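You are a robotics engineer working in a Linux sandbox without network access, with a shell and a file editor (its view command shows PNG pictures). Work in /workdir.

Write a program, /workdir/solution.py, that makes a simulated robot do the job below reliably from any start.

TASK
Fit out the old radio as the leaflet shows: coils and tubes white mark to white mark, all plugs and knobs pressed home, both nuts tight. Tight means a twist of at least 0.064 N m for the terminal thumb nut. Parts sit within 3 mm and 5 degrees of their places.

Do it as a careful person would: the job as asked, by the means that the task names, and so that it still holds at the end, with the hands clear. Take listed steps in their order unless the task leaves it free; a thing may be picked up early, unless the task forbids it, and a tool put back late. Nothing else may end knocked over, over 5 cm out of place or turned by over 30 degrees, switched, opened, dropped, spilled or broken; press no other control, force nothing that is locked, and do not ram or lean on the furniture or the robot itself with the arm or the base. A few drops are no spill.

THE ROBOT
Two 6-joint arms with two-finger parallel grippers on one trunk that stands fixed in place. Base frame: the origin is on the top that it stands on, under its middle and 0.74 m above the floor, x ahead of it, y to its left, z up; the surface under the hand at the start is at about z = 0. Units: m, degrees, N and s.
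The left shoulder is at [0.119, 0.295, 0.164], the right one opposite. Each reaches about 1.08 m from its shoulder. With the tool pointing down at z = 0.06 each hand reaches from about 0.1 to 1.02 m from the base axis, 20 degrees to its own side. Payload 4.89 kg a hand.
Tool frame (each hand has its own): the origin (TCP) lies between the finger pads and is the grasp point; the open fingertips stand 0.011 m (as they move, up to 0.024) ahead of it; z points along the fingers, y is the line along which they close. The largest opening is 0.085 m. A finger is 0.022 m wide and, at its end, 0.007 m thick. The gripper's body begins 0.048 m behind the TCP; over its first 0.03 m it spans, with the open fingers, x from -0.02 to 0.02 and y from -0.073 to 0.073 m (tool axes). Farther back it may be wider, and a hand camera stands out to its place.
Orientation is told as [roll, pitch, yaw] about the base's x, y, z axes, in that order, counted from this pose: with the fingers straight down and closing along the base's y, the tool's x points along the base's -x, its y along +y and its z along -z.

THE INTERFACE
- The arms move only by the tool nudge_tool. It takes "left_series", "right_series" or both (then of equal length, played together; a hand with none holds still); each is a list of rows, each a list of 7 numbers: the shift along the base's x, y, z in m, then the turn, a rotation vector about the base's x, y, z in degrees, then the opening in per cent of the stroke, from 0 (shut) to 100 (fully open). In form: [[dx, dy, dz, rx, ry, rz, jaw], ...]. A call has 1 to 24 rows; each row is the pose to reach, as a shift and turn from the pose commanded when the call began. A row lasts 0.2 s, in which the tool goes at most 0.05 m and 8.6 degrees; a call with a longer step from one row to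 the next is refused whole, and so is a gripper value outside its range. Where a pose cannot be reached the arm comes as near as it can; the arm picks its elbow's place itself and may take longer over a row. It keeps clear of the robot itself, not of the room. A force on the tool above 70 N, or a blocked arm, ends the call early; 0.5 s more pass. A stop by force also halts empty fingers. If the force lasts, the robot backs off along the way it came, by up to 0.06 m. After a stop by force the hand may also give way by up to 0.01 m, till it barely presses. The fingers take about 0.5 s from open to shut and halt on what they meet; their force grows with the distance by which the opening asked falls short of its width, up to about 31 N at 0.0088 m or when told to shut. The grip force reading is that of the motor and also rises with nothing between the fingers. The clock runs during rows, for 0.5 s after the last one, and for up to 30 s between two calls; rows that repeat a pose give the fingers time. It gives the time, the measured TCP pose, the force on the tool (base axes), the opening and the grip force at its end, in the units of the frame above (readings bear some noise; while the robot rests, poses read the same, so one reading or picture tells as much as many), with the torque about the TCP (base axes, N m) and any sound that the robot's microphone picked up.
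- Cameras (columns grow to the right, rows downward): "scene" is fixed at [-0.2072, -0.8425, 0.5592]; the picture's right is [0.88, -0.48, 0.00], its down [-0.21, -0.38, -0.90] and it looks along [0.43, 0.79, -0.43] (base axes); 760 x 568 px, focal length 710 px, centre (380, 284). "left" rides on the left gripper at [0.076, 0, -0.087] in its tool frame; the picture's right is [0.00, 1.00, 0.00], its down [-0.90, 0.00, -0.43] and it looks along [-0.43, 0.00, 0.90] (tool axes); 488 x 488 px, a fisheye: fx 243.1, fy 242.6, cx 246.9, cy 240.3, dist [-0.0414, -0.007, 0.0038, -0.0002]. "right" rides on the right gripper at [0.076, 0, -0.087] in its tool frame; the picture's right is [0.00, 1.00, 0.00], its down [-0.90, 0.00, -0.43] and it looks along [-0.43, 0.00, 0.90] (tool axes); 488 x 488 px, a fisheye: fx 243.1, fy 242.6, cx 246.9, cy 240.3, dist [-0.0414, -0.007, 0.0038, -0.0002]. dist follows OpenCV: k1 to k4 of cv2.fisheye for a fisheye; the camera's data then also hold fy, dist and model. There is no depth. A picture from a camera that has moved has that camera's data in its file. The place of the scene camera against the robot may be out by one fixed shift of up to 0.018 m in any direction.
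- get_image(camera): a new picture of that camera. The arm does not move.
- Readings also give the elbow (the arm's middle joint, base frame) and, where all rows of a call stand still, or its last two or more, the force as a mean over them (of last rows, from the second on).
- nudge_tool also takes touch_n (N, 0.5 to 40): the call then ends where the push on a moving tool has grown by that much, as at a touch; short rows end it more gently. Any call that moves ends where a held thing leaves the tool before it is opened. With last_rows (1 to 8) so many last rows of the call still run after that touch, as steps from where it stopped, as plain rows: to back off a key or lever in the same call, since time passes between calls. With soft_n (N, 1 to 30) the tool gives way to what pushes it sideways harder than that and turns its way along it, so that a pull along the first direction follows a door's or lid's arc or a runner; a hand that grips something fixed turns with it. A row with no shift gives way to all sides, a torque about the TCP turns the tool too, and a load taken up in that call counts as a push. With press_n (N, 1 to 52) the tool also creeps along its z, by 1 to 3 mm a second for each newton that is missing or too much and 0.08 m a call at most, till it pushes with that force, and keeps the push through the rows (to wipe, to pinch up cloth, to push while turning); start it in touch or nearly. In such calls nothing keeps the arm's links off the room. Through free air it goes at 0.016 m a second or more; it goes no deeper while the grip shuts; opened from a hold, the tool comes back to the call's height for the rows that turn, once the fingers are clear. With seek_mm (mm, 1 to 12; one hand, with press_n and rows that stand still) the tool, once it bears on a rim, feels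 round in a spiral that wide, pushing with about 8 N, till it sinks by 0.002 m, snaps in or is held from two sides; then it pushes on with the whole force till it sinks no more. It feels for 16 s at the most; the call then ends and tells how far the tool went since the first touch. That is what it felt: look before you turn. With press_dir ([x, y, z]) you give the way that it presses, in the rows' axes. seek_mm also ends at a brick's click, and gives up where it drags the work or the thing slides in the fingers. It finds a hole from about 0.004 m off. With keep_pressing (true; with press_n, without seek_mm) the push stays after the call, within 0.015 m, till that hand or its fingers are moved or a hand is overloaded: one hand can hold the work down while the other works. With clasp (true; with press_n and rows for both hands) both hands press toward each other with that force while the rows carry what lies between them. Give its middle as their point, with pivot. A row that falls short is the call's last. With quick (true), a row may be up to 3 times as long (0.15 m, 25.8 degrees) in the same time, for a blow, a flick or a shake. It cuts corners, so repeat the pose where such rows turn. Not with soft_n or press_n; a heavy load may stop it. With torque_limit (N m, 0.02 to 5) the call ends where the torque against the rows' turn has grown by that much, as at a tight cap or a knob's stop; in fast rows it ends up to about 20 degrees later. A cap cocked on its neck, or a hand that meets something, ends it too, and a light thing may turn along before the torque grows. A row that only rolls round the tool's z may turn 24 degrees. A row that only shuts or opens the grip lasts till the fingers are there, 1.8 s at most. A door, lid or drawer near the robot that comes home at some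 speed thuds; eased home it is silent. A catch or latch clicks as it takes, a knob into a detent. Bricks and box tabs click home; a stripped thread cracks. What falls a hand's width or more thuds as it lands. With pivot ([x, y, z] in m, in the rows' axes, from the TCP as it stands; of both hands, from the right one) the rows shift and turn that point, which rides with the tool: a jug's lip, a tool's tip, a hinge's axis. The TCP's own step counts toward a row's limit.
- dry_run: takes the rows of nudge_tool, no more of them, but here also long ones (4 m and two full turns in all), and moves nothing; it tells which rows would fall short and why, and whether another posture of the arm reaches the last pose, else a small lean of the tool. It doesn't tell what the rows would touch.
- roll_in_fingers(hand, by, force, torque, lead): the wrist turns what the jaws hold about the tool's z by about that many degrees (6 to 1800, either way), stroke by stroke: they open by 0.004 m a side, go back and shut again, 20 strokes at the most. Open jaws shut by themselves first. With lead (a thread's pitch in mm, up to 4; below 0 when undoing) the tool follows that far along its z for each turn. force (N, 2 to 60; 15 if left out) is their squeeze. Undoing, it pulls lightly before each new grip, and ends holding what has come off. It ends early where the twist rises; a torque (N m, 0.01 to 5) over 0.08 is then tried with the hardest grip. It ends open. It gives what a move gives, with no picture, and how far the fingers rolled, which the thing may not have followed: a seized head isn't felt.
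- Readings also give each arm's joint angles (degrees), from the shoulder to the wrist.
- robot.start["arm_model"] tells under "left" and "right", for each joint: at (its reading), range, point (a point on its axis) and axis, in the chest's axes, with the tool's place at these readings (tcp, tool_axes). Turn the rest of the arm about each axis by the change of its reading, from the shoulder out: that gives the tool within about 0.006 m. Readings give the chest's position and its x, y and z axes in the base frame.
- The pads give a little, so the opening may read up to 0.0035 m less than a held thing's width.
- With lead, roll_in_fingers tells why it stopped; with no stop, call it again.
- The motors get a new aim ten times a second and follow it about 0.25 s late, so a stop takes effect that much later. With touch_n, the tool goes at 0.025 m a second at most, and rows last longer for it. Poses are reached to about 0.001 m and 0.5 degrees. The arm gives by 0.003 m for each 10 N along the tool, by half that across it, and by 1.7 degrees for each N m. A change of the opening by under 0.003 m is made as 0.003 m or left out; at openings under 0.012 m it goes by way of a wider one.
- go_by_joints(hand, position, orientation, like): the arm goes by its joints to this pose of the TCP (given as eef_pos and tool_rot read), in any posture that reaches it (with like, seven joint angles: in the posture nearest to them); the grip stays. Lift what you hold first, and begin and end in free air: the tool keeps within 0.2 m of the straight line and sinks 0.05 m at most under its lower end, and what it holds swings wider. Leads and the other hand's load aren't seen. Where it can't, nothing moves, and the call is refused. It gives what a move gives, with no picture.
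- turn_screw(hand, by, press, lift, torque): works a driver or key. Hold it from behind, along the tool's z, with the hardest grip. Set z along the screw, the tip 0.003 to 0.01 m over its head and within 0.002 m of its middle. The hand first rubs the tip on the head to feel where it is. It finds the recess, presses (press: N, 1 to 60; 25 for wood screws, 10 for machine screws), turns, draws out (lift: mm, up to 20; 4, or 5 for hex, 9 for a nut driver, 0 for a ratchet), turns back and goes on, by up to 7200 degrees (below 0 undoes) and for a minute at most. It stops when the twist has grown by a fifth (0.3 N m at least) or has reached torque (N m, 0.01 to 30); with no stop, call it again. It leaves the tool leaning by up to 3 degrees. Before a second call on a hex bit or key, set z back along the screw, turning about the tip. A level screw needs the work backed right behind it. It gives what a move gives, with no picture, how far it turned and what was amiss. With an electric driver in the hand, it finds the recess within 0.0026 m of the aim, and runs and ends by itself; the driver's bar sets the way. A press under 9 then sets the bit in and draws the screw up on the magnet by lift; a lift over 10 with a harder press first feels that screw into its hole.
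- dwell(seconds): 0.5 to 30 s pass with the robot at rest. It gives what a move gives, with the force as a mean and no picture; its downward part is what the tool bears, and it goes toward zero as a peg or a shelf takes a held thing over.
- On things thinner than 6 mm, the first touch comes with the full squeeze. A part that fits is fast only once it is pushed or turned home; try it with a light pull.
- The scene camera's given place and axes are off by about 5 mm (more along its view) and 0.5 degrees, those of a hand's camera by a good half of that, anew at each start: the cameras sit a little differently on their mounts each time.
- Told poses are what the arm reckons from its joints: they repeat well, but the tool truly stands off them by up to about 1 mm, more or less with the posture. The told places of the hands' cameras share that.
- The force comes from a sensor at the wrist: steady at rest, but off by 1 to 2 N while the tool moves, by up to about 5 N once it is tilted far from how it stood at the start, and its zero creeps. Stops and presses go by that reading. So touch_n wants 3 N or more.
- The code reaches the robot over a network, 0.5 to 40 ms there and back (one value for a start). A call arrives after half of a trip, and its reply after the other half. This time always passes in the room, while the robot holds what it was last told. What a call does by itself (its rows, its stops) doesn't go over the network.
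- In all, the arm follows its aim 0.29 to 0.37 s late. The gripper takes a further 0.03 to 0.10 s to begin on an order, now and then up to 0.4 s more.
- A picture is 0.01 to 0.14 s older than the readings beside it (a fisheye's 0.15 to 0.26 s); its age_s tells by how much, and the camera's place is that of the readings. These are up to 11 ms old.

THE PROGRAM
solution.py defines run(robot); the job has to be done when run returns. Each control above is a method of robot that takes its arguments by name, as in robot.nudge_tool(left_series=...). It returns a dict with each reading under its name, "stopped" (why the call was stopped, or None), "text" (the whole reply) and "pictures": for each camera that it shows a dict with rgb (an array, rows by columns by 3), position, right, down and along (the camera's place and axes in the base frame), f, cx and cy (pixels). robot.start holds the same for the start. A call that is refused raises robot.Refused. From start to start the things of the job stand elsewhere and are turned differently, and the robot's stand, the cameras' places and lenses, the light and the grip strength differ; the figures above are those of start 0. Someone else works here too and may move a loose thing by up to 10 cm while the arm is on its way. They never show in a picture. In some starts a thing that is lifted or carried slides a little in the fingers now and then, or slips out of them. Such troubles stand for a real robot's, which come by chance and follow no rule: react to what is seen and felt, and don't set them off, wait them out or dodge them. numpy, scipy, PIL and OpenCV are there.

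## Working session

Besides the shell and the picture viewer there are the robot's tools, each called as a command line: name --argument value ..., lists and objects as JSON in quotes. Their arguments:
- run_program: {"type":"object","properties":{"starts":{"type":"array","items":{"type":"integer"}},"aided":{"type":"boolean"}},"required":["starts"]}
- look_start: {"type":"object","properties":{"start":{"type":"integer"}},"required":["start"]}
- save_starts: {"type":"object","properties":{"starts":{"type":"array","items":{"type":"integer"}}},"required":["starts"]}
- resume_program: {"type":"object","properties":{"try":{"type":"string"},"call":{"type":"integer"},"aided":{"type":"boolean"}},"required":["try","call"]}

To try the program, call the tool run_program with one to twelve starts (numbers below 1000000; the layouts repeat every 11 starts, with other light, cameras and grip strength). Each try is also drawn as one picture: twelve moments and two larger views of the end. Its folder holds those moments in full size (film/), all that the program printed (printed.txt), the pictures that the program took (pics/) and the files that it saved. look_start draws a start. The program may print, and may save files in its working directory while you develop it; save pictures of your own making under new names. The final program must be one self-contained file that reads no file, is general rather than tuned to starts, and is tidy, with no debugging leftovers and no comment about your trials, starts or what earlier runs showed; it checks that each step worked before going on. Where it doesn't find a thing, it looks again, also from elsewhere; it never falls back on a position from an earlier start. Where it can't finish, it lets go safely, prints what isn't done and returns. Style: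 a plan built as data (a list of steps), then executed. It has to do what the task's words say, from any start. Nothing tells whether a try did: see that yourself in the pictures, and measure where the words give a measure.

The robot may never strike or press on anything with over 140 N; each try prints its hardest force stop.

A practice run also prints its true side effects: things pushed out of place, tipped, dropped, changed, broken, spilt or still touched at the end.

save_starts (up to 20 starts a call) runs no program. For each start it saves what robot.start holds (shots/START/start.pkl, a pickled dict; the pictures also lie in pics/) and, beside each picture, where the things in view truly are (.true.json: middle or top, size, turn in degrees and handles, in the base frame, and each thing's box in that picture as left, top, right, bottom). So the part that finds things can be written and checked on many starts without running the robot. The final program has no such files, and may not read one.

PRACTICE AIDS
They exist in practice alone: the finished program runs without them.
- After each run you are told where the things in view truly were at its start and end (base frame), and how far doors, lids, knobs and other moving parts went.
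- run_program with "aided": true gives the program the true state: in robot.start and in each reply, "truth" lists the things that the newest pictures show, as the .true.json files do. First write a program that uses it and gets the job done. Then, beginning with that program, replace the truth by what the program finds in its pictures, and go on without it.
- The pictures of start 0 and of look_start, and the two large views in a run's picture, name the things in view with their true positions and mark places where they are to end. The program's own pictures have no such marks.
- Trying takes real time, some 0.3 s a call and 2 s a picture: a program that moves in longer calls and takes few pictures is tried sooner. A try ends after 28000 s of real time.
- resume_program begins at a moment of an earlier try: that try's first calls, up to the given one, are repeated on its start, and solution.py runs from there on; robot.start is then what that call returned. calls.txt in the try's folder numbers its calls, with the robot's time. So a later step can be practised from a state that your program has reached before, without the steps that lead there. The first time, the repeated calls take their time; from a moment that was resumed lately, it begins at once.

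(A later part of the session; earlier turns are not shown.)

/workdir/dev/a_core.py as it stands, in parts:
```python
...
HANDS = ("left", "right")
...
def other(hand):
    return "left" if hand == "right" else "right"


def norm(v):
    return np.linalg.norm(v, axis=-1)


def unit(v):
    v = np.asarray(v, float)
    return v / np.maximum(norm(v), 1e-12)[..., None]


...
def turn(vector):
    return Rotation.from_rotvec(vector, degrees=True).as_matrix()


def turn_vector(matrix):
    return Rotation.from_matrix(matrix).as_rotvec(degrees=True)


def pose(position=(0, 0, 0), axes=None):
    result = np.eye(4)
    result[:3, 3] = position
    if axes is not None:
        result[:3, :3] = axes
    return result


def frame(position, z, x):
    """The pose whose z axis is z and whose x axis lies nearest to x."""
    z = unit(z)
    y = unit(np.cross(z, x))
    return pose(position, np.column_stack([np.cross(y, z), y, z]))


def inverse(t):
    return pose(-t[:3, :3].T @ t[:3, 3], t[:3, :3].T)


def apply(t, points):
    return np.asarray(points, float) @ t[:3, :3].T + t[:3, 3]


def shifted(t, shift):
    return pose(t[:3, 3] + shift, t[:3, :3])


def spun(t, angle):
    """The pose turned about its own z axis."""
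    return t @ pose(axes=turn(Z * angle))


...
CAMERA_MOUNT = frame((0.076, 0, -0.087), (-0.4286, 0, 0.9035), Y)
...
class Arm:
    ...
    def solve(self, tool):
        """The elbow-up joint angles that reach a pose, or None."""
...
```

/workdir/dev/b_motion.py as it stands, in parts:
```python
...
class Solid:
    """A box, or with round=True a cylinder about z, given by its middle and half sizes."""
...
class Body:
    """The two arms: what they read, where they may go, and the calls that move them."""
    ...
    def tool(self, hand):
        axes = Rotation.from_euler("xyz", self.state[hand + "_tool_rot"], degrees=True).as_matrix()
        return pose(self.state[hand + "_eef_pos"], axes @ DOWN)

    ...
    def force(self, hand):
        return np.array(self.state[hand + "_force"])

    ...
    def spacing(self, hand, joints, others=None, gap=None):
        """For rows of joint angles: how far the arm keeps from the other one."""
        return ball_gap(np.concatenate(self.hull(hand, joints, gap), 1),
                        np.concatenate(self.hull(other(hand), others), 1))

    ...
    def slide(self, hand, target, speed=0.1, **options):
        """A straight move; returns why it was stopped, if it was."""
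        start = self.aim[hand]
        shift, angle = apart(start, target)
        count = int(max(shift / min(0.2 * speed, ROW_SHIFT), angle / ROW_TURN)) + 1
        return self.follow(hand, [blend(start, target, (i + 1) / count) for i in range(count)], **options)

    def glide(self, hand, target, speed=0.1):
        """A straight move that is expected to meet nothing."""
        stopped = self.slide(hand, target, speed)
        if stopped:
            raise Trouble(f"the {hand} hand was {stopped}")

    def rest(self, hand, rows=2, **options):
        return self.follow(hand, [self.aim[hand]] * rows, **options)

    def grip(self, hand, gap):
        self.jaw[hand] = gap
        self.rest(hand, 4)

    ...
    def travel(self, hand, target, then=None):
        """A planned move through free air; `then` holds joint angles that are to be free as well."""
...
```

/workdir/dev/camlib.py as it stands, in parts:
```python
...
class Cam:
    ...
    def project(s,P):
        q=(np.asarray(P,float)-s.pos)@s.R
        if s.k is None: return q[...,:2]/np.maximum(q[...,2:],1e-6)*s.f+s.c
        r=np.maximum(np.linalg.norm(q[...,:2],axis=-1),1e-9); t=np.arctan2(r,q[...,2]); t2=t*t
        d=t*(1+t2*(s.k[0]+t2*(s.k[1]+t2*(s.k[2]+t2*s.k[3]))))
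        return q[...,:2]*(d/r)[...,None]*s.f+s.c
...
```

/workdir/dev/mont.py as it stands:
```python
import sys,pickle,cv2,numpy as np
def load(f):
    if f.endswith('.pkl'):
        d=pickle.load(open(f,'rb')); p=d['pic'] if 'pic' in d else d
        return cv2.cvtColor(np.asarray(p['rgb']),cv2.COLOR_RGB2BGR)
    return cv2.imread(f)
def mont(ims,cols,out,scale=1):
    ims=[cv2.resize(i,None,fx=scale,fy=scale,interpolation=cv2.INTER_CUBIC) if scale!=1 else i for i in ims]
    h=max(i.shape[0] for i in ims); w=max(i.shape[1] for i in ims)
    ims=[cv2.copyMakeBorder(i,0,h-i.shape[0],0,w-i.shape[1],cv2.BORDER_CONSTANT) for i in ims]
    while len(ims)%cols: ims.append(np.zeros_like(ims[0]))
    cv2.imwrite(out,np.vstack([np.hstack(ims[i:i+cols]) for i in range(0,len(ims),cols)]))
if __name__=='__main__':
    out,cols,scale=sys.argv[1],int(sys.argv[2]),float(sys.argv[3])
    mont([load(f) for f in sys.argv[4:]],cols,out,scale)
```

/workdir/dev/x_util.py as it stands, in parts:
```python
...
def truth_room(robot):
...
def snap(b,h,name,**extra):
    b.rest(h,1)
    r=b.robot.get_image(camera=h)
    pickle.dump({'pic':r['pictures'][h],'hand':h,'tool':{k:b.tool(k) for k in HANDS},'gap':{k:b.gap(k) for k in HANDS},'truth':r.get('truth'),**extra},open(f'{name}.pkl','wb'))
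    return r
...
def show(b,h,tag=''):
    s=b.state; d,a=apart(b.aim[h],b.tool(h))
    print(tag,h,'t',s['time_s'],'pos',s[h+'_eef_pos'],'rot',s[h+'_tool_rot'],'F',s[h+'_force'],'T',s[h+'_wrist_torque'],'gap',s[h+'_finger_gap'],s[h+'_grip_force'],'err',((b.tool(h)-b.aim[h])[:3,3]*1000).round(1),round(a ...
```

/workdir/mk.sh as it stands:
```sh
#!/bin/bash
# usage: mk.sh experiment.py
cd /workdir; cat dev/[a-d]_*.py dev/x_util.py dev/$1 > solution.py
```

View /workdir/pics/m1.png

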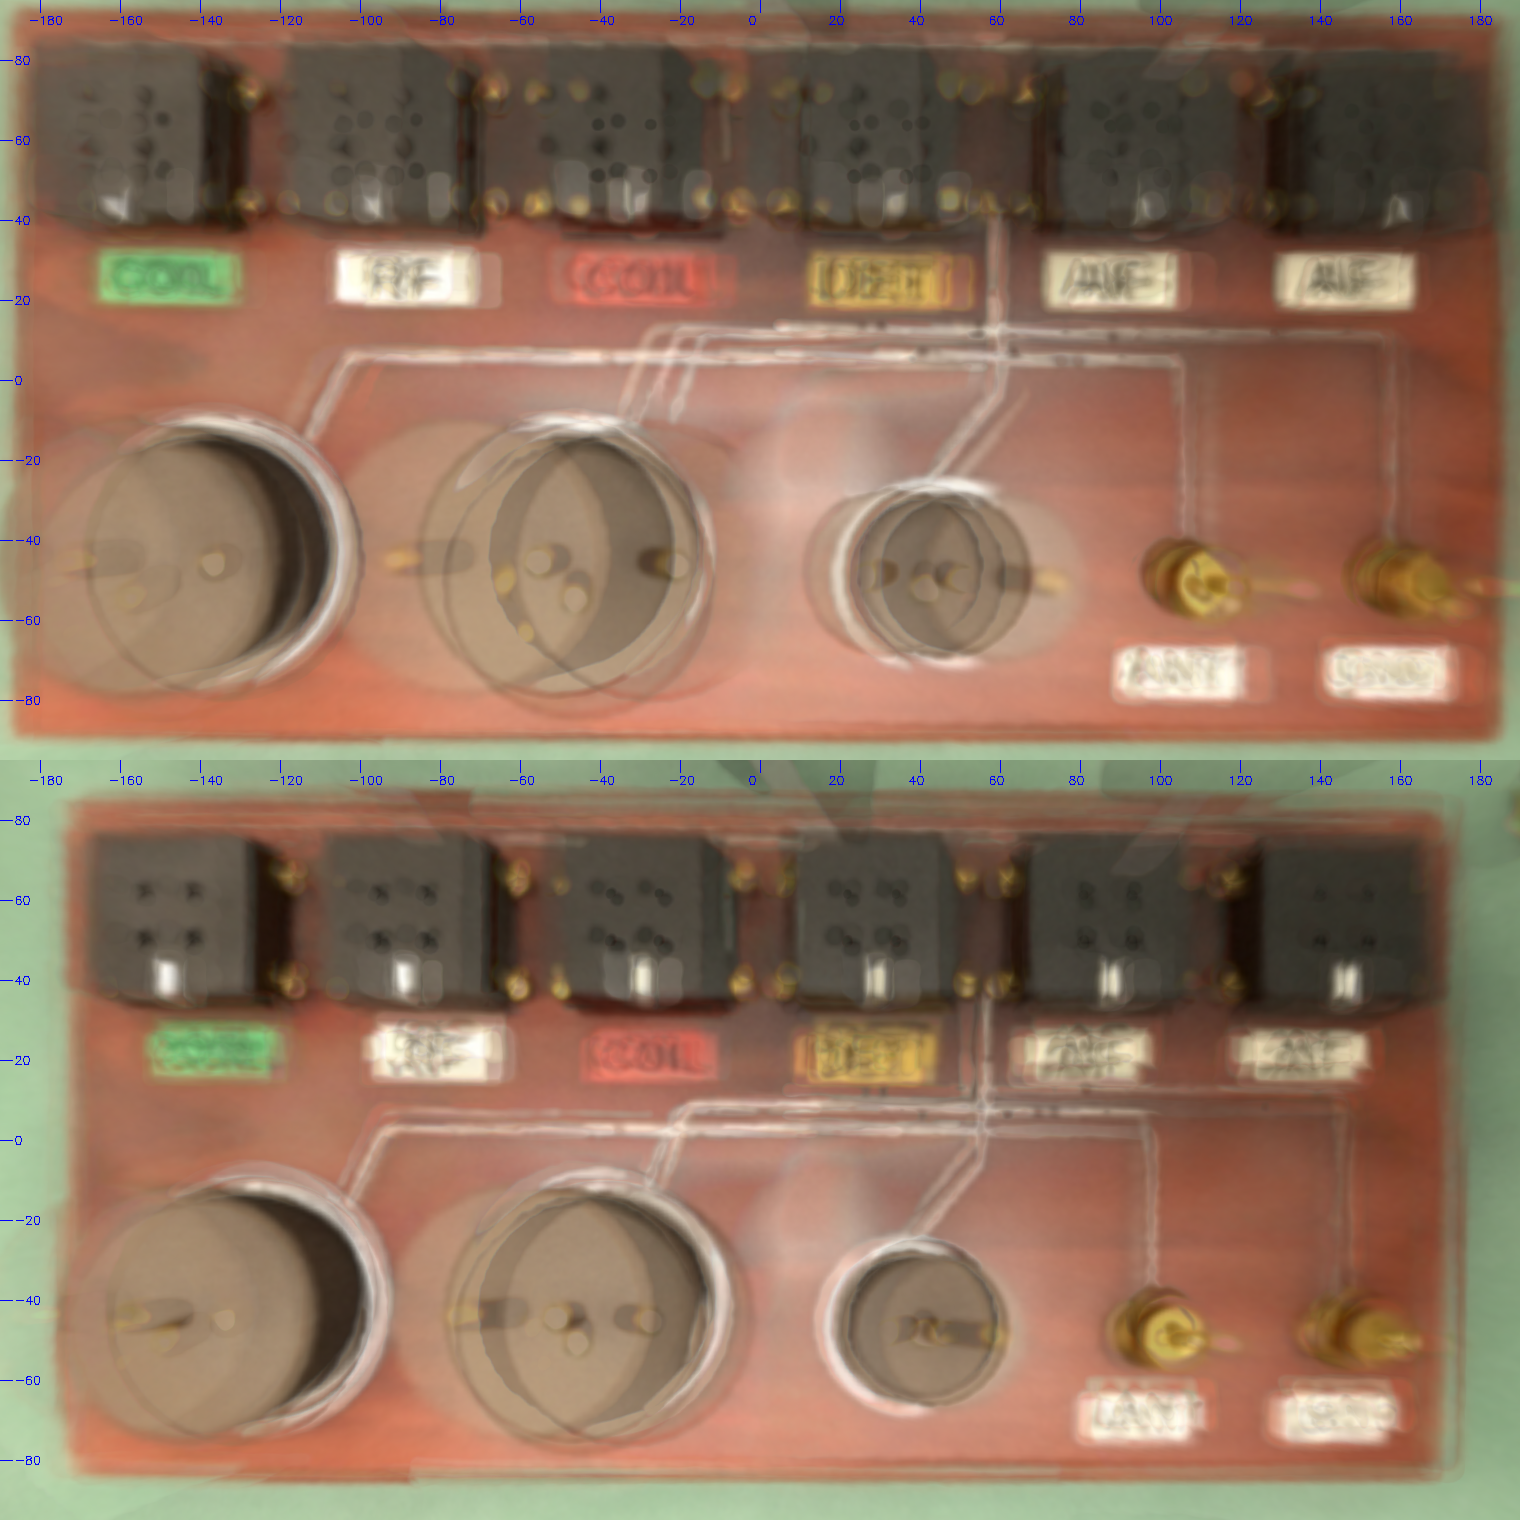

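```bash
cd /workdir; python3 - <<'EOF'
import sys,glob,os; sys.path.insert(0,'/workdir/dev')
from mont import *; from camlib import *; from a_core import *
np.set_printoptions(suppress=True,linewidth=200)
d='/workdir/runs/005_start6/'
for f in sorted(glob.glob(d+'*.pkl'),key=os.path.getmtime):
    D=pickle.load(open(f,'rb')); c=Cam(D['pic']); T=D['tool'][D['hand']]; M=inverse(T)@pose(c.pos,c.R); print(os.path.basename(f),D['hand'],(M[:3,3]*1000).round(2),turn_vector(M[:3,:3]@CAMERA_MOUNT[:3,:3].T).round(2),((c.pos-apply(T,(0.076,0,-0.087)))*1000).round(2),D['pic']['age_s'])
EOF
grep rad_right runs/005_start6/printed.txt | cut -c1-200
```

```text
rad_right_0.pkl right [ 76.03   0.22 -86.99] [-0.06 -0.13  0.04] [-0.03  0.22 -0.01] 0.182
rad_right_1.pkl right [ 76.14   0.02 -87.08] [-0.01 -0.15  0.03] [-0.13  0.02  0.09] 0.189
rad_right_2.pkl right [ 76.     0.21 -87.12] [-0.06 -0.21  0.1 ] [0.01 0.21 0.12] 0.197
rad_right_3.pkl right [ 76.52   0.47 -86.88] [ 0.   -0.11  0.04] [ 0.47  0.53 -0.07] 0.205
rad_right_4.pkl right [ 76.59   0.07 -86.96] [ 0.07 -0.07  0.11] [ 0.59 -0.07  0.02] 0.198
rad_right_5.pkl right [ 76.24  -0.7  -87.11] [ 0.04 -0.14  0.03] [ 0.7  -0.22  0.13] 0.183
rad_right_6.pkl right [ 76.58  -0.04 -87.22] [ 0.11 -0.08 -0.  ] [ 0.61  0.04 -0.1 ] 0.192
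rad_right_7.pkl right [ 76.6    0.01 -86.77] [ 0.02 -0.06 -0.01] [ 0.41 -0.01 -0.5 ] 0.199
rad_right_8.pkl right [ 76.46  -0.29 -87.03] [ 0.03 -0.08  0.01] [ 0.41  0.29 -0.2 ] 0.207
rad_right_9.pkl right [ 76.06   0.64 -86.98] [ 0.02 -0.03  0.11] [ 0.64  0.04 -0.06] 0.204
rad_right_10.pkl right [ 75.86  -0.5  -86.83] [ 0.12 -0.15 -0.01] [ 0.5   0.21 -0.06] 0.2
rad_left_0.pkl left [ 76.19  -0.95 -86.85] [-0.05 -0.21  0.01] [-0.2  -0.95 -0.13] 0.193
rad_left_1.pkl left [ 76.17  -0.55 -86.65] [-0.04 -0.19  0.01] [-0.2  -0.55 -0.33] 0.178
rad_left_2.pkl left [ 76.29  -0.63 -86.94] [-0.06 -0.2   0.11] [-0.3  -0.63 -0.03] 0.173
rad_left_3.pkl left [ 75.5    0.23 -86.78] [-0.06 -0.07  0.05] [ 0.23 -0.48 -0.27] 0.181
rad_left_4.pkl left [ 76.44   0.3  -87.09] [-0.01 -0.09  0.04] [ 0.42 -0.3   0.13] 0.2
rad_left_5.pkl left [ 76.96  -0.04 -86.96] [ 0.04 -0.15  0.09] [ 0.04 -0.96  0.05] 0.18
rad_left_6.pkl left [ 76.26   0.61 -86.9 ] [ 0.08 -0.03  0.03] [ 0.18 -0.61 -0.22] 0.193
rad_left_7.pkl left [ 75.9    0.81 -86.93] [ 0.04 -0.02  0.02] [-0.12 -0.81 -0.02] 0.201
rad_left_8.pkl left [ 76.18   0.81 -86.85] [ 0.04 -0.    0.  ] [ 0.08 -0.81 -0.22] 0.175
rad_left_9.pkl left [ 75.66   0.19 -86.59] [ 0.01 -0.05  0.05] [ 0.2  -0.51 -0.15] 0.203
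rad_left_10.pkl left [ 76.78  -0.19 -87.35] [ 0.06 -0.2  -0.01] [ 0.19 -0.84 -0.16] 0.173
red_0.pkl right [ 75.82   0.14 -86.95] [-0.07 -0.16  0.02] [ 0.17  0.14 -0.07] 0.191
red_2.pkl right [ 76.6   -0.33 -87.01] [ 0.07 -0.06 -0.01] [ 0.55  0.33 -0.23] 0.201
filament_0.pkl right [ 75.71   0.05 -86.86] [-0.1  -0.13  0.04] [ 0.28  0.05 -0.17] 0.204
filament_1.pkl right [ 76.56   0.64 -86.96] [-0.04 -0.02  0.1 ] [ 0.64  0.44 -0.36] 0.189
filament_3.pkl right [ 75.64  -0.49 -86.8 ] [ 0.1  -0.14  0.05] [0.49 0.41 0.04] 0.192
terminal_1.pkl right [ 76.61   0.49 -86.98] [-0.03 -0.03  0.11] [ 0.48  0.49 -0.36] 0.182
terminal_3.pkl right [ 76.1   -0.6  -86.75] [ 0.04 -0.19  0.  ] [ 0.6   0.06 -0.26] 0.185
tuning_0.pkl left [ 76.36  -0.7  -87.02] [-0.1  -0.13  0.04] [-0.36 -0.7   0.05] 0.18
tuning_1.pkl left [ 75.55   0.08 -86.5 ] [ 0.06 -0.02  0.12] [ 0.08 -0.66 -0.16] 0.199
tuning_2.pkl left [ 76.1    0.45 -86.97] [ 0.12 -0.08 -0.  ] [ 0.08 -0.45 -0.07] 0.205
green_3.pkl left [ 76.9   -0.2  -87.43] [ 0.09 -0.13  0.07] [ 0.2  -0.99 -0.15] 0.182
rad_right_0 right t 4.2 pos [0.3192, 0.1257, 0.1231] rot [0.0, 5.1, 0.1] F [0.0, -0.2, 0.3] T [0.03, -0.02, -0.01] gap 0.0853 0.1 err [ 0.2 -0.2 -0.3] 0.3 
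rad_right_1 right t 6.7 pos [0.3226, 0.0266, 0.1227] rot [0.0, 5.1, 0.1] F [0.0, 0.0, 0.0] T [-0.02, -0.01, -0.01] gap 0.0853 0.0 err [ 0.1  0.6 -0.7] 0.3 
rad_right_2 right t 9.2 pos [0.326, -0.0734, 0.1232] rot [-0.2, 5.5, 0.1] F [0.1, 0.2, 0.1] T [-0.06, 0.02, -0.02] gap 0.0853 0.0 err [-0.   0.5 -0.2] 0.26 
rad_right_3 right t 13.8 pos [0.2883, -0.0033, 0.1526] rot [0.1, 5.4, -89.9] F [0.3, -0.6, -0.1] T [0.09, 0.03, -0.01] gap 0.0853 0.0 err [ 0.3  0.  -0.3] 0.14 
rad_right_4 right t 23.8 pos [0.2555, 0.0261, 0.1333] rot [-0.1, 5.5, -179.9] F [-0.3, -0.3, -0.6] T [0.03, -0.03, 0.0] gap 0.0853 0.1 err [0.3 0.1 0.1] 0.19 
rad_right_5 right t 28.3 pos [0.2887, 0.0555, 0.153] rot [0.0, 5.4, 90.0] F [-0.4, 0.1, -0.5] T [-0.03, -0.06, -0.04] gap 0.0853 0.1 err [0.7 0.2 0.1] 0.02 
rad_right_6 right t 33.1 pos [0.303, -0.0736, 0.1117] rot [-0.1, -29.5, 179.9] F [0.8, -0.3, 1.9] T [0.03, -0.05, -0.04] gap 0.0853 0.1 err [ 0.4  0.3 -0.4] 0.21 
rad_right_7 right t 35.6 pos [0.2993, 0.0264, 0.1123] rot [-0.2, -29.5, 179.9] F [1.2, -1.0, 2.1] T [0.1, -0.04, -0.08] gap 0.0853 0.0 err [0.2 0.4 0.2] 0.29 
rad_right_8 right t 38.2 pos [0.2959, 0.1262, 0.112] rot [-0.2, -29.5, 179.9] F [1.0, -0.6, 1.5] T [0.07, -0.02, -0.08] gap 0.0853 0.1 err [ 0.3  0.3 -0.1] 0.29 
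rad_right_9 right t 49.0 pos [0.2921, -0.0754, 0.111] rot [-0.1, -34.6, -89.9] F [0.6, 0.5, -0.2] T [-0.11, 0.04, -0.06] gap 0.0853 0.0 err [-0.1  0.3  0.1] 0.1 
rad_right_10 right t 57.5 pos [0.2839, 0.128, 0.1107] rot [0.0, -34.7, 89.9] F [-0.1, -0.7, 1.2] T [-0.03, 0.03, -0.01] gap 0.0853 0.1 err [ 0.1  0.3 -0.2] 0.13 
```

```bash
cd /workdir; cat > dev/ba.py <<'EOF'
import sys,glob,os; sys.path.insert(0,'/workdir/dev')
from mont import *; from camlib import *; from a_core import *
np.set_printoptions(suppress=True,linewidth=200,precision=3)
d='/workdir/runs/005_start6/'
SRC=sys.argv[1] if len(sys.argv)>1 else 'cam'
V=[]
for f in sorted(glob.glob(d+'rad_*.pkl'),key=os.path.getmtime):
    D=pickle.load(open(f,'rb')); c=Cam(D['pic']); c.hand=D['hand']; c.name=os.path.basename(f)
    c.told=pose(c.pos,c.R) if SRC=='cam' else D['tool'][c.hand]@CAMERA_MOUNT
    c.img=cv2.GaussianBlur(np.sqrt(c.rgb.astype(np.float32)+5),(0,0),0.6); V.append(c)
G=dict(x=288,y=26,yaw=-88.4,z0=0,sx=0,pitch=58,sy=55,sz=40,sh=20,hx=5.9,hy=5.9,hx2=5.6,hy2=5.6,r1=2.3,r2=1.9,mw=2,m0=-20,m1=-11,bz=22,lw=17,l0=18,l1=31,
 d1x=-132,d2x=-44,d3x=42,dy=-44,d3y=-47,dr=30,d3r=18,dz=50,d3z=38,p1x=103,p2x=153,py=-47,pr=8,pz=32,tw=15,t0=-76,t1=-64,shr=3,sh1z=66,sh3z=52)
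for h in HANDS:
    for k in 'xyzabc': G[h+k]=0
fixed={'sx'}
def circle(c,r,n):
    a=np.arange(n)*2*np.pi/n; e=np.stack([np.cos(a),np.sin(a),0*a],-1); return np.array(c)+r*e,np.cross(Z,e)
def line(a,b,n):
    s=(np.arange(n)+1)/(n+1); a=np.array(a,float);b=np.array(b,float); return a+s[:,None]*(b-a),np.tile(unit(b-a),(n,1))
def rect(x0,x1,y0,y1,z,nx,ny,sides='0123'):
    c=[(x0,y0,z),(x1,y0,z),(x1,y1,z),(x0,y1,z)]
    return [line(c[i],c[(i+1)%4],ny if i%2 else nx) for i in range(4) if str(i) in sides]
def model(g):
    E=[]
    def add(name,pol,*es):
        for P,T in es: E.append((P,T,np.full(len(P),pol),[name]*len(P)))
    for i in range(6):
        x=g['sx']+(i-2.5)*g['pitch']; y=g['sy']; z=g['sz']
        for s in (-1,1):
            add('hole',-1,circle((x+s*g['hx'],y-g['hy'],z),g['r1'],8),circle((x+s*g['hx2'],y+g['hy2'],z),g['r2'],8))
        add('mark',1,*rect(x-g['mw'],x+g['mw'],y+g['m0'],y+g['m1'],z,2,4,'123'))
        add('sock',0,*rect(x-g['sh'],x+g['sh'],y-g['sh'],y+g['sh'],z,6,6))
        if i!=2: add('label',0 if i==0 else 1,*rect(x-g['lw'],x+g['lw'],g['l0'],g['l1'],g['bz'],6,3))
    for k in '12':
        add('drum',0,circle((g[f'd{k}x'],g['dy'],g['dz']),g['dr'],40))
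        add('shaft',0,circle((g[f'd{k}x'],g['dy'],g['sh1z']),g['shr'],8))
        add('post',0,circle((g[f'p{k}x'],g['py'],g['pz']),g['pr'],12))
        add('tlabel',1,*rect(g[f'p{k}x']-g['tw'],g[f'p{k}x']+g['tw'],g['t0'],g['t1'],g['bz'],6,3))
    add('drum',0,circle((g['d3x'],g['d3y'],g['d3z']),g['d3r'],24))
    add('shaft',0,circle((g['d3x'],g['d3y'],g['sh3z']),g['shr'],8))
    RT=pose(np.array([g['x'],g['y'],g['z0']])/1000,turn(Z*g['yaw']))
    return apply(RT,np.vstack([e[0] for e in E])/1000),np.vstack([e[1] for e in E])@RT[:3,:3].T,np.concatenate([e[2] for e in E]),np.array(sum([e[3] for e in E],[]))
def setcam(c,g):
    h=c.hand; T=c.told@pose(np.array([g[h+k] for k in 'xyz'])/1000,turn([g[h+k] for k in 'abc'])); c.pos,c.R=T[:3,3],T[:3,:3]
def search(c,uv,n,pol,rng):
    s=np.arange(-rng-1,rng+1.01,0.25); pts=uv[:,None]+s[None,:,None]*n[:,None]
    pr=cv2.remap(c.img,pts[...,0].astype(np.float32),pts[...,1].astype(np.float32),cv2.INTER_CUBIC)
    dv=pr[:,:-4]-pr[:,4:]; s=s[2:-2]
    st=np.where(pol[:,None]==0,norm(dv),np.maximum(dv.sum(-1)*pol[:,None],0)/1.7)
    pk=(st[:,1:-1]>=st[:,:-2])&(st[:,1:-1]>st[:,2:])
    sc=pk*np.minimum(st[:,1:-1],2)*np.exp(-0.5*(s[1:-1]/rng)**2); k=sc.argmax(1)+1; i=np.arange(len(k))
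    a,b,cc=st[i,k-1],st[i,k],st[i,k+1]; off=s[k]+0.25*0.5*(a-cc)/np.minimum(a-2*b+cc,-1e-6)
    w=np.clip((b-0.25)/1.0,0,1)*(sc.max(1)>0)
    return off,w
def step(g,names,rng,use=None):
    P,T,pol,lab=model(g); obs=[]
    for c in V:
        setcam(c,g); uv=c.project(P); t=unit(c.project(P+T*1e-4)-uv); n=np.stack([-t[:,1],t[:,0]],-1)
        off,w=search(c,uv,n,pol,rng); w=w*(norm(uv-c.c)<215)*((uv[:,1]<272)|((abs(uv[:,0]-247)<70)&(uv[:,1]<370)))*(unit(c.pos-P)[:,2]>0.5)
        if use: w=w*np.isin(lab,use)
        obs.append((uv,n,off,w))
    J=[]
    for k in names:
        g2=dict(g); g2[k]+=0.01; P2=model(g2)[0]; col=[]
        for c,(uv,n,off,w) in zip(V,obs):
            setcam(c,g2); col.append(((c.project(P2)-uv)*n).sum(-1)/0.01)
        J.append(np.concatenate(col))
    J=np.array(J).T; r=np.concatenate([o[2] for o in obs]); w0=np.concatenate([o[3] for o in obs]); dx=np.zeros(len(names))
    for _ in range(6):
        e=r-J@dx; w=w0/(1+(e/(0.3*rng))**2)**2
        dx=np.linalg.solve(J.T@(J*w[:,None])+np.eye(len(names))*0.5,J.T@(w*r))
    for k,v in zip(names,dx): g[k]+=v
    L=np.tile(lab,len(V)); return {k:(round(float(np.median(abs(e[(L==k)&(w0>0.5)]))),2),int(((L==k)&(w0>0.5)).sum())) for k in set(lab) if ((L==k)&(w0>0.5)).any()},e.reshape(len(V),-1),w.reshape(len(V),-1),obs
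cams=[h+k for h in HANDS for k in 'xyzabc']
for rng in (6,6,5,4,4,3): print(step(G,['x','y','yaw','z0']+cams,rng,['mark','label','tlabel','drum','sock'])[0])
allp=[k for k in G if k not in fixed and k not in('z0','y')]
for rng in (4,4,3,3,3,2,2,2,2,1.5,1.5,1.5): st,e,w,obs=step(G,allp,rng)
print(st); print({k:round(float(v),2) for k,v in G.items()})
P=model(G)[0]; ims=[]
for c,ei,wi,o in zip(V,e,w,obs):
    n=o[1]; m=np.linalg.solve(n.T@(n*wi[:,None]),n.T@(wi*ei)); print(c.name,m.round(2),end='; ')
for c in [V[1],V[4],V[9],V[7]]:
    setcam(c,G); o=cv2.resize(c.rgb[...,::-1],None,fx=2,fy=2,interpolation=cv2.INTER_CUBIC)
    for u in c.project(P): cv2.circle(o,tuple(np.round((u*2+0.5)*16).astype(int)),10,(255,255,0),-1,cv2.LINE_AA,4)
    ims.append(o[40:680])
mont(ims,2,'/workdir/pics/m1.png')
pickle.dump(G,open('/workdir/dev/G6.pkl','wb'))
EOF
python3 dev/ba.py tool | tail -3; echo; python3 dev/ba.py cam
```

```text
{np.str_('hole'): (0.23, 3438), np.str_('shaft'): (0.3, 282), np.str_('sock'): (0.38, 1848), np.str_('tlabel'): (0.26, 470), np.str_('label'): (0.24, 1458), np.str_('post'): (0.32, 288), np.str_('mark'): (0.29, 1102), np.str_('drum'): (0.32, 1290)}
{'x': 285.78, 'y': 26.22, 'yaw': -87.85, 'z0': 2.71, 'sx': 0.0, 'pitch': 56.01, 'sy': 54.54, 'sz': 38.44, 'sh': 19.06, 'hx': 5.73, 'hy': 5.58, 'hx2': 5.7, 'hy2': 5.58, 'r1': 1.74, 'r2': 1.43, 'mw': 2.29, 'm0': -19.99, 'm1': -10.56, 'bz': 22.96, 'lw': 16.38, 'l0': 19.15, 'l1': 32.2, 'd1x': -128.04, 'd2x': -42.04, 'd3x': 40.04, 'dy': -39.56, 'd3y': -43.52, 'dr': 29.01, 'd3r': 18.97, 'dz': 48.42, 'd3z': 36.4, 'p1x': 99.99, 'p2x': 149.96, 'py': -45.35, 'pr': 7.19, 'pz': 28.27, 'tw': 14.69, 't0': -73.42, 't1': -61.14, 'shr': 1.51, 'sh1z': 63.55, 'sh3z': 51.57, 'leftx': -0.33, 'lefty': 0.86, 'leftz': 0.94, 'lefta': -0.5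, 'leftb': 0.11, 'leftc': -0.09, 'rightx': 1.48, 'righty': -0.43, 'rightz': 4.91, 'righta': -0.12, 'rightb': -0.01, 'rightc': -0.31}
rad_right_0.pkl [-0.02  0.11]; rad_right_1.pkl [0.08 0.13]; rad_right_2.pkl [-0.01  0.02]; rad_right_3.pkl [ 0.12 -0.08]; rad_right_4.pkl [-0.  -0.1]; rad_right_5.pkl [-0.11  0.02]; rad_right_6.pkl [ 0.01 -0.06]; rad_right_7.pkl [-0.06  0.04]; rad_right_8.pkl [-0.03 -0.12]; rad_right_9.pkl [0.11 0.01]; rad_right_10.pkl [-0.04  0.01]; rad_left_0.pkl [-0.05 -0.11]; rad_left_1.pkl [-0.04 -0.  ]; rad_left_2.pkl [ 0.03 -0.08]; rad_left_3.pkl [-0.23 -0.04]; rad_left_4.pkl [0.07 0.12]; rad_left_5.pkl [0.06 0.06]; rad_left_6.pkl [0.12 0.03]; rad_left_7.pkl [0.01 0.05]; rad_left_8.pkl [0.04 0.08]; rad_left_9.pkl [-0.06 -0.05]; rad_left_10.pkl [ 0.07 -0.05]; 
{np.str_('sock'): (1.57, 1988), np.str_('tlabel'): (1.02, 511), np.str_('drum'): (1.67, 1349), np.str_('label'): (1.02, 1542), np.str_('mark'): (1.55, 1012)}
{np.str_('sock'): (1.34, 1992), np.str_('tlabel'): (1.14, 509), np.str_('drum'): (1.59, 1356), np.str_('label'): (0.81, 1546), np.str_('mark'): (1.19, 1029)}
{np.str_('sock'): (1.17, 1940), np.str_('tlabel'): (1.33, 504), np.str_('drum'): (1.45, 1320), np.str_('label'): (0.72, 1514), np.str_('mark'): (0.97, 983)}
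{np.str_('sock'): (0.98, 1847), np.str_('tlabel'): (1.46, 497), np.str_('drum'): (1.25, 1271), np.str_('label'): (0.68, 1460), np.str_('mark'): (0.76, 889)}
{np.str_('sock'): (0.95, 1841), np.str_('tlabel'): (1.55, 496), np.str_('drum'): (1.22, 1271), np.str_('label'): (0.66, 1460), np.str_('mark'): (0.77, 886)}
{np.str_('sock'): (0.81, 1744), np.str_('tlabel'): (1.57, 481), np.str_('drum'): (1.06, 1189), np.str_('label'): (0.59, 1385), np.str_('mark'): (0.65, 790)}
{np.str_('sock'): (0.46, 1828), np.str_('shaft'): (0.39, 264), np.str_('tlabel'): (0.35, 470), np.str_('drum'): (0.42, 1253), np.str_('hole'): (0.31, 3392), np.str_('label'): (0.34, 1441), np.str_('post'): (0.36, 311), np.str_('mark'): (0.4, 1089)}
{'x': 285.36, 'y': 25.9, 'yaw': -87.87, 'z0': 2.87, 'sx': 0.0, 'pitch': 56.0, 'sy': 55.19, 'sz': 38.38, 'sh': 19.08, 'hx': 5.72, 'hy': 5.58, 'hx2': 5.71, 'hy2': 5.59, 'r1': 1.8, 'r2': 1.44, 'mw': 2.25, 'm0': -19.98, 'm1': -10.47, 'bz': 22.74, 'lw': 16.31, 'l0': 19.9, 'l1': 33.03, 'd1x': -127.66, 'd2x': -41.58, 'd3x': 40.36, 'dy': -38.98, 'd3y': -42.91, 'dr': 28.96, 'd3r': 18.9, 'dz': 48.34, 'd3z': 36.11, 'p1x': 100.19, 'p2x': 150.08, 'py': -44.61, 'pr': 7.03, 'pz': 34.06, 'tw': 14.39, 't0': -72.6, 't1': -60.47, 'shr': 1.56, 'sh1z': 63.78, 'sh3z': 51.18, 'leftx': -0.51, 'lefty': 1.04, 'leftz': 0.96, 'lefta': -0.41, 'leftb': 0.18, 'leftc': -0.17, 'rightx': 2.47, 'righty': 0.42, 'rightz': 5.31, 'righta': 0.2, 'rightb': -0.21, 'rightc': -0.32}
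rad_right_0.pkl [0.2  0.02]; rad_right_1.pkl [0.15 0.05]; rad_right_2.pkl [0.11 0.18]; rad_right_3.pkl [ 0.13 -0.31]; rad_right_4.pkl [-0.15 -0.19]; rad_right_5.pkl [-0.2  0.1]; rad_right_6.pkl [-0.04 -0.06]; rad_right_7.pkl [-0.02 -0.03]; rad_right_8.pkl [-0.15 -0.01]; rad_right_9.pkl [ 0.24 -0.05]; rad_right_10.pkl [-0.01  0.29]; rad_left_0.pkl [-0.12 -0.03]; rad_left_1.pkl [-0.03 -0.03]; rad_left_2.pkl [-0.   -0.05]; rad_left_3.pkl [-0.15  0.03]; rad_left_4.pkl [0.07 0.11]; rad_left_5.pkl [ 0.06 -0.03]; rad_left_6.pkl [ 0.17 -0.02]; rad_left_7.pkl [0.17 0.13]; rad_left_8.pkl [ 0.14 -0.02]; rad_left_9.pkl [-0.12 -0.03]; rad_left_10.pkl [-0.04 -0.02]; 
```

View /workdir/pics/m1.png

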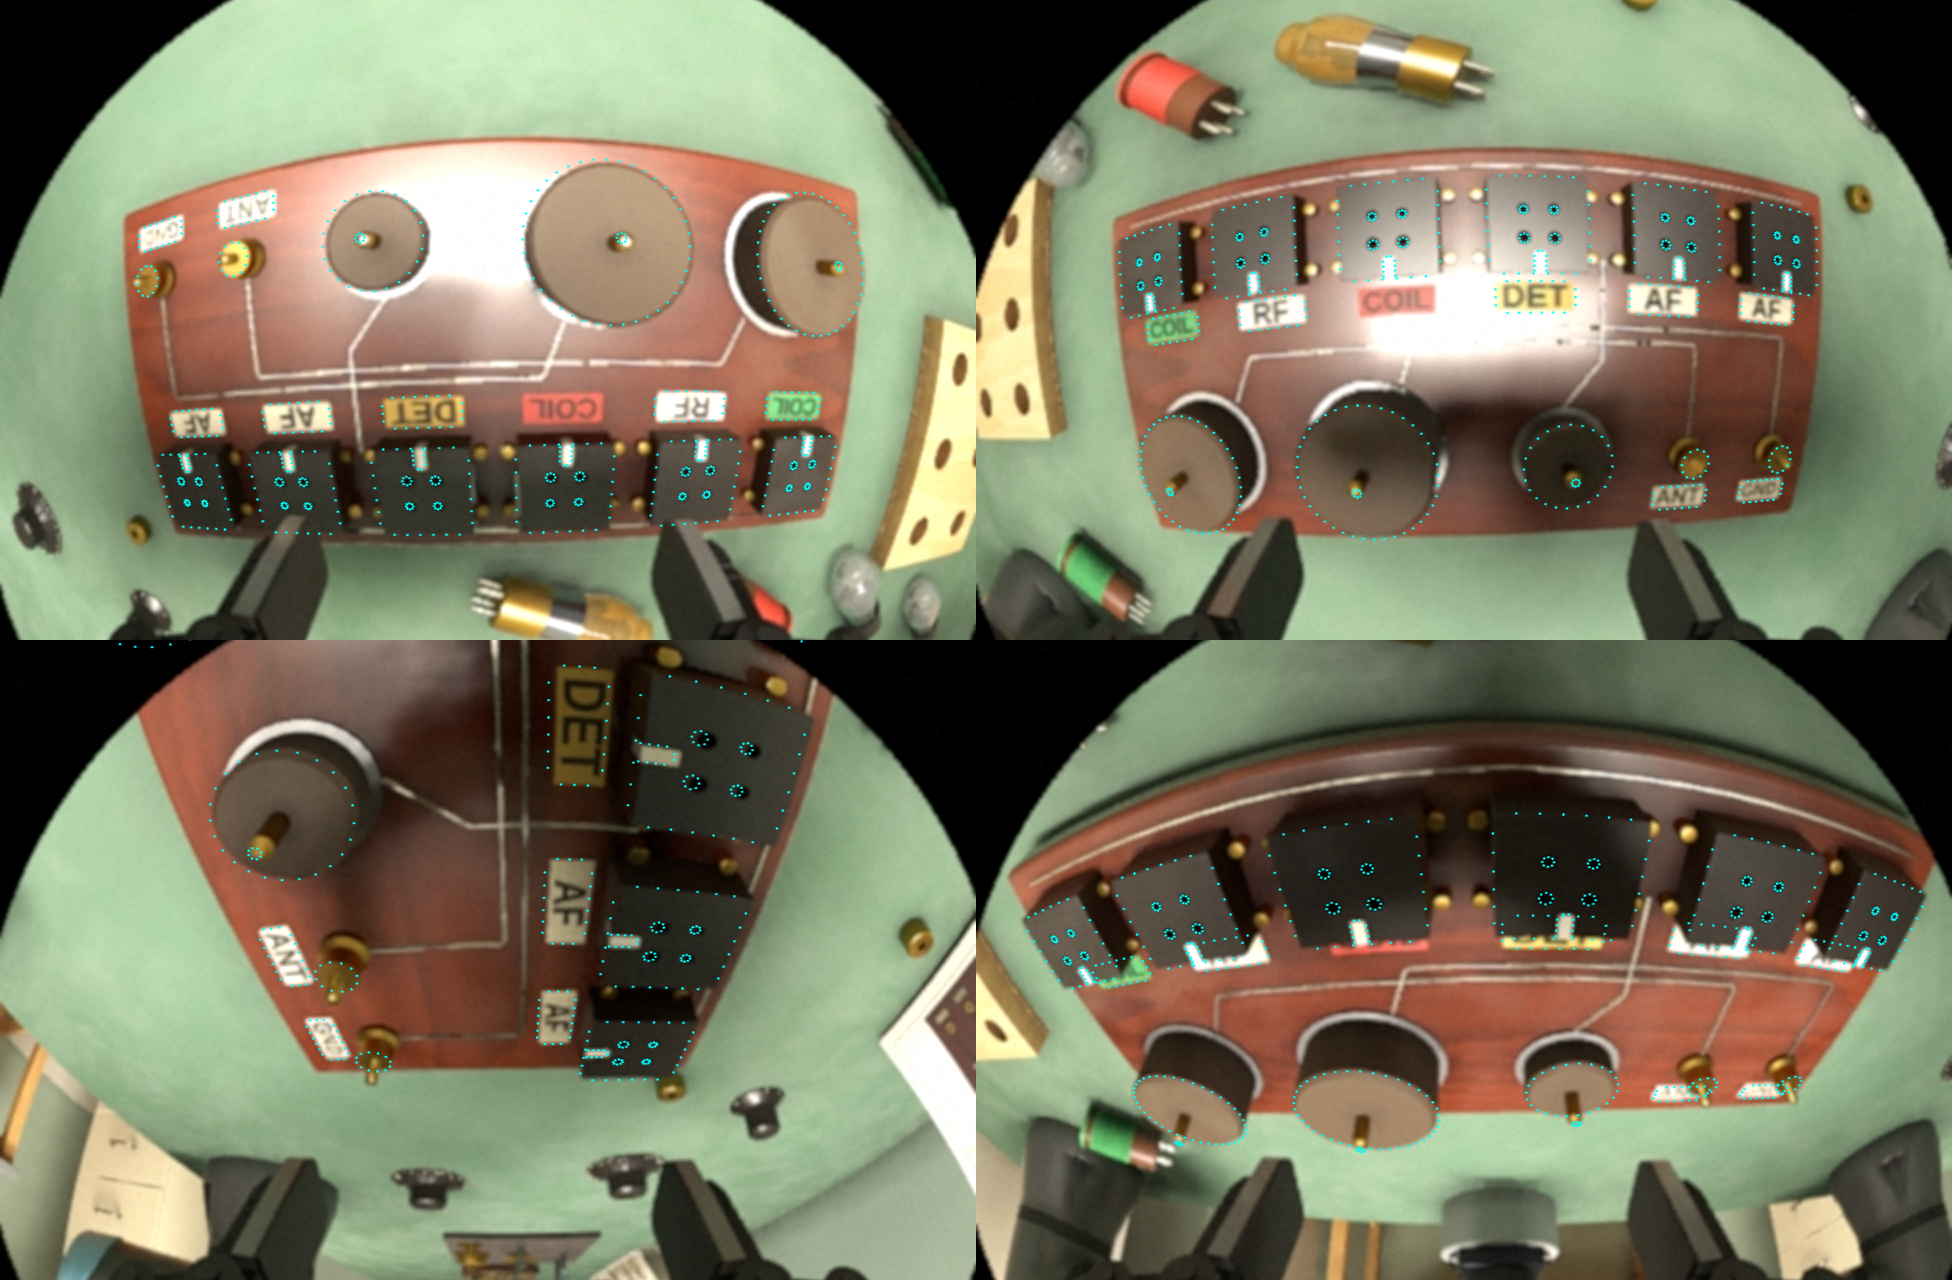

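```bash
cd /workdir; cat > dev/e2.py <<'EOF'

def run(robot):
    t0=time.time()
    room,things=truth_room(robot); b=Body(robot,room)
    RT=pose((0.28578,0.02622,0),turn(Z*-87.85))
    def do(name,idx,sock,A,mid,topgrip,tag,err=(0,0,0)):
        B=other(A); t=things[name][idx]
        ax=turn(Z*(t['yaw']-90))@X; ax=unit(ax+Z*0.035)
        P=frame(np.array(t['centre'])-ax*mid,ax,turn(Z*t['yaw'])@X)
        g=apply(P,(0,0,0.011)); G=frame((g[0],g[1],0.0265),-Z,-ax)
        b.travel(A,shifted(G,0.07*Z)); snap(b,A,tag+'_hover',part=P)
        b.grip(A,0.046); b.glide(A,G); show(b,A,'down')
        b.grip(A,0); show(b,A,'grip'); del room.solids[f'{name}{idx}']
        inA=inverse(G)@P
        b.load[A]=np.array([[*apply(inA,(0,0,s)),0.019] for s in np.linspace(0,mid*2,5)])
        b.glide(A,shifted(G,0.06*Z)); show(b,A,'lift'); snap(b,A,tag+'_heldA',part=inA)
        s=1 if B=='left' else -1
        HA=frame((0.33,0,0.2),(0,s,-1),(0,-s,-1)); PH=HA@inA
        HB=frame(apply(PH,(0,0,topgrip)),-PH[:3,2],HA[:3,2])
        b.travel(A,HA); show(b,A,'at handover')
        b.travel(B,shifted(HB,-0.09*HB[:3,2])); b.grip(B,0.056)
        snap(b,B,tag+'_preB'); snap(b,A,tag+'_preA')
        print('spacing',b.spacing(B,b.arms[B].solve(HB)))
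        print(b.slide(B,HB,0.06)); show(b,B,'B in'); show(b,A)
        b.grip(B,0); show(b,B,'B grip'); show(b,A)
        snap(b,A,tag+'_bothA')
        b.grip(A,0.06); show(b,B,'A open')
        inB=inverse(HB)@PH; b.load[A]=None
        b.load[B]=np.array([[*apply(inB,(0,0,s)),0.019] for s in np.linspace(0,mid*2,5)])
        b.glide(A,shifted(HA,-0.04*HA[:3,2])); b.grip(A,0.085)
        snap(b,B,tag+'_heldB',part=inB)
        for k,a in enumerate((0,60,120,180)):
            b.glide(A,shifted(HA,-0.04*HA[:3,2]))
            T=spun(HB,(a-90)*1.0); q=b.arms[B].solve(T); print('spin',a,q,b.spacing(B,q))
            b.glide(B,T); snap(b,A,tag+f'_spin{k}',part=b.tool(B)@inB)
        b.glide(B,HB); b.glide(A,shifted(HA,-0.1*HA[:3,2]))
        S=RT@pose(((sock-2.5)*0.056+err[0],0.05454+err[1],0.0411),turn(Z*(-90+err[2])))
        TB=S@inverse(inB)
        b.travel(B,shifted(TB,0.07*Z)); snap(b,B,tag+'_above',part=inB); show(b,B,'above')
        b.glide(B,shifted(TB,0.018*Z)); snap(b,B,tag+'_near',part=inB); show(b,B,'near')
        for mm in np.arange(16,-12,-1.5):
            st=b.slide(B,shifted(TB,mm/1000*Z)); b.rest(B,1); show(b,B,f'{mm} {1000*(b.tool(B)[2,3]-TB[2,3]):.1f}')
            for k in b.state:
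                if 'sound' in k or 'hear' in k: print(k,b.state[k])
            if st or b.force(B)[2]>36: break
        print(b.state['text'])
        snap(b,B,tag+'_in',part=inB)
        b.glide(B,b.tool(B)); b.grip(B,0.05); b.load[B]=None
        b.glide(B,shifted(TB,0.07*Z)); r=snap(b,B,tag+'_after'); print([u for u in r['truth'] if u['name']==name], S[:3,3])
        room.solids[tag]=[Solid(S@pose((0,0,mid+0.007)),(0.019,0.019,mid+0.007),True)]
        b.grip(B,0.085)
    do('red radio coil',0,2,'left',0.0255,0.052,'red')
    print('wall',time.time()-t0,'sim',b.state['time_s'])
    do('detector tube',0,3,'right',0.0385,0.065,'det')
    print('wall',time.time()-t0,'sim',b.state['time_s'])
EOF
./mk.sh e2.py
```

```text
(no output)
```

run_program --starts '[6]' --aided true

```text
start 6: the program ran to its end; ended at 211 s after 195 calls; force stops 0; side effects: none; picture: runs/006_start6/film.png
truly, at the start (base frame, m): breadboard radio middle [0.288, 0.026, 0.033], turned -88.0 degrees; green radio coil middle [0.136, 0.286, 0.017], turned 155.0 degrees; red radio coil middle [0.429, 0.171, 0.017], turned 152.0 degrees; detector tube middle [0.428, 0.067, 0.017], turned 169.0 degrees; amplifier tube middle [0.344, 0.476, 0.017], turned 119.0 degrees; amplifier tube middle [0.485, 0.402, 0.017], turned -39.0 degrees; amplifier tube middle [0.444, 0.284, 0.017], turned -41.0 degrees; tuning dial middle [0.234, -0.389, 0.013], turned -70.0 degrees; tuning dial middle [0.407, -0.354, 0.013], turned 8.0 degrees; filament knob middle [0.474, -0.23, 0.013], turned 29.0 degrees; terminal thumb nut middle [0.486, -0.06, 0.006], turned 106.0 degrees; terminal thumb nut middle [0.395, -0.201, 0.006], turned 85.0 degrees; leaflet middle [0.62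, 0.066, 0.133], turned -89.0 degrees; tube holder middle [0.333, 0.355, 0.01], turned -90.0 degrees
truly, at the end (base frame, m): breadboard radio middle [0.288, 0.026, 0.033], turned -88.0 degrees; green radio coil middle [0.136, 0.286, 0.017], turned 155.0 degrees; red radio coil middle [0.448, 0.016, 0.017], turned -15.0 degrees; detector tube middle [0.337, 0.004, 0.094], turned -103.0 degrees; amplifier tube middle [0.344, 0.476, 0.017], turned 119.0 degrees; amplifier tube middle [0.485, 0.402, 0.017], turned -39.0 degrees; amplifier tube middle [0.444, 0.284, 0.017], turned -41.0 degrees; tuning dial middle [0.234, -0.389, 0.013], turned -70.0 degrees; tuning dial middle [0.407, -0.354, 0.013], turned 8.0 degrees; filament knob middle [0.474, -0.23, 0.013], turned 29.0 degrees; terminal thumb nut middle [0.486, -0.06, 0.006], turned 106.0 degrees; terminal thumb nut middle [0.395, -0.201, 0.006], turned 85.0 degrees; leaflet middle [0.62, 0.066, 0.133], turned -89.0 degrees; tube holder middle [0.333, 0.355, 0.01], turned -90.0 degrees
eft t 190.0 pos [0.3429, -0.0004, 0.1187] rot [0.3, -0.4, -87.8] F [-1.7, 1.7, 29.2] T [0.12, 0.02, 0.03] gap 0.0347 30.8 err [ 1.6 -0.7 11.6] 0.5 
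-0.5 12.7 left t 191.7 pos [0.3428, -0.0013, 0.1188] rot [0.5, -0.4, -87.8] F [-0.7, 1.5, 32.0] T [0.15, -0.01, 0.03] gap 0.0347 30.5 err [ 1.5 -1.6 13.2] 0.64 
-2.0 12.4 left t 193.4 pos [0.343, -0.0012, 0.1185] rot [0.5, -0.6, -87.8] F [-0.9, 0.9, 33.7] T [0.05, 0.02, 0.02] gap 0.0347 30.6 err [ 1.7 -1.5 14.4] 0.78 
-3.5 9.4 left t 195.1 pos [0.3429, -0.0009, 0.1155] rot [0.5, -0.6, -87.8] F [-0.9, 1.1, 32.2] T [-0.03, -0.07, 0.02] gap 0.0347 30.9 err [ 1.6 -1.2 12.9] 0.78 
-5.0 8.7 left t 196.8 pos [0.3434, -0.0006, 0.1148] rot [0.4, -0.6, -87.8] F [-0.9, 1.0, 32.7] T [0.01, 0.06, 0.02] gap 0.0347 30.6 err [ 2.1 -0.9 13.7] 0.72 
-6.5 6.8 left t 198.4 pos [0.3431, -0.0007, 0.1129] rot [0.5, -0.6, -87.8] F [-0.7, 1.7, 32.0] T [-0.05, -0.01, 0.01] gap 0.0347 31.2 err [ 1.8 -1.  13.3] 0.78 
-8.0 5.2 left t 200.1 pos [0.343, -0.0005, 0.1113] rot [0.5, -0.6, -87.8] F [-0.4, 1.0, 32.6] T [-0.01, -0.02, 0.02] gap 0.0347 30.8 err [ 1.7 -0.8 13.2] 0.78 
-9.5 3.7 left t 201.8 pos [0.3431, -0.0005, 0.1098] rot [0.5, -0.6, -87.8] F [-0.9, 1.2, 32.6] T [0.05, -0.09, 0.0] gap 0.0347 30.5 err [ 1.8 -0.8 13.2] 0.78 
-11.0 1.6 left t 203.5 pos [0.3433, -0.0004, 0.1077] rot [0.6, -0.6, -87.8] F [-0.5, 0.6, 31.1] T [0.11, -0.1, 0.01] gap 0.0354 30.3 err [ 2.  -0.7 12.6] 0.85 
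time_s: 203.5
left_eef_pos: [0.3433, -0.0004, 0.1077]
left_tool_rot: [0.6, -0.6, -87.8]
left_force: [-0.5, 0.6, 31.1]
left_mean force: [-0.42, 0.81, 31.36]
left_wrist_torque: [0.11, -0.1, 0.01]
left_finger_gap: 0.0354
left_grip_force: 30.3
left_joint angles: [40.7, 9.7, 0.0, 117.1, 127.6, 90.0, -47.1]
left_elbow: [0.11, 0.3678, 0.583]
right_eef_pos: [0.3543, -0.2016, 0.3891]
right_tool_rot: [-0.1, -0.1, 91.9]
right_force: [0.0, 0.0, -0.6]
right_mean force: [-0.22, 0.07, -0.34]
right_wrist_torque: [-0.01, 0.02, -0.02]
right_finger_gap: 0.0853
right_grip_force: 0.0
right_joint angles: [15.0, -20.0, 0.0, 100.1, 80.1, 89.9, -76.8]
right_elbow: [-0.082, -0.4509, 0.563]
left joints allow a turn about the tool's z of: [120.0, -220.0]
chest position: [0.0, -0.0, 0.1639]
chest axes: [[1.0, 0.0, 0.0003], [0.0, 1.0, 0.0], [-0.0003, 0.0, 1.0]]
[{'name': 'detector tube', 'centre': [0.337, 0.004, 0.094], 'size': [0.037, 0.037, 0.105], 'yaw': -103.0, 'tilt': 0, 'foot_top_z': [0.041, 0.146]}] [3.41332047e-01 2.85821273e-04 4.11000000e-02]
wall 581.6756098270416 sim 211.1
```

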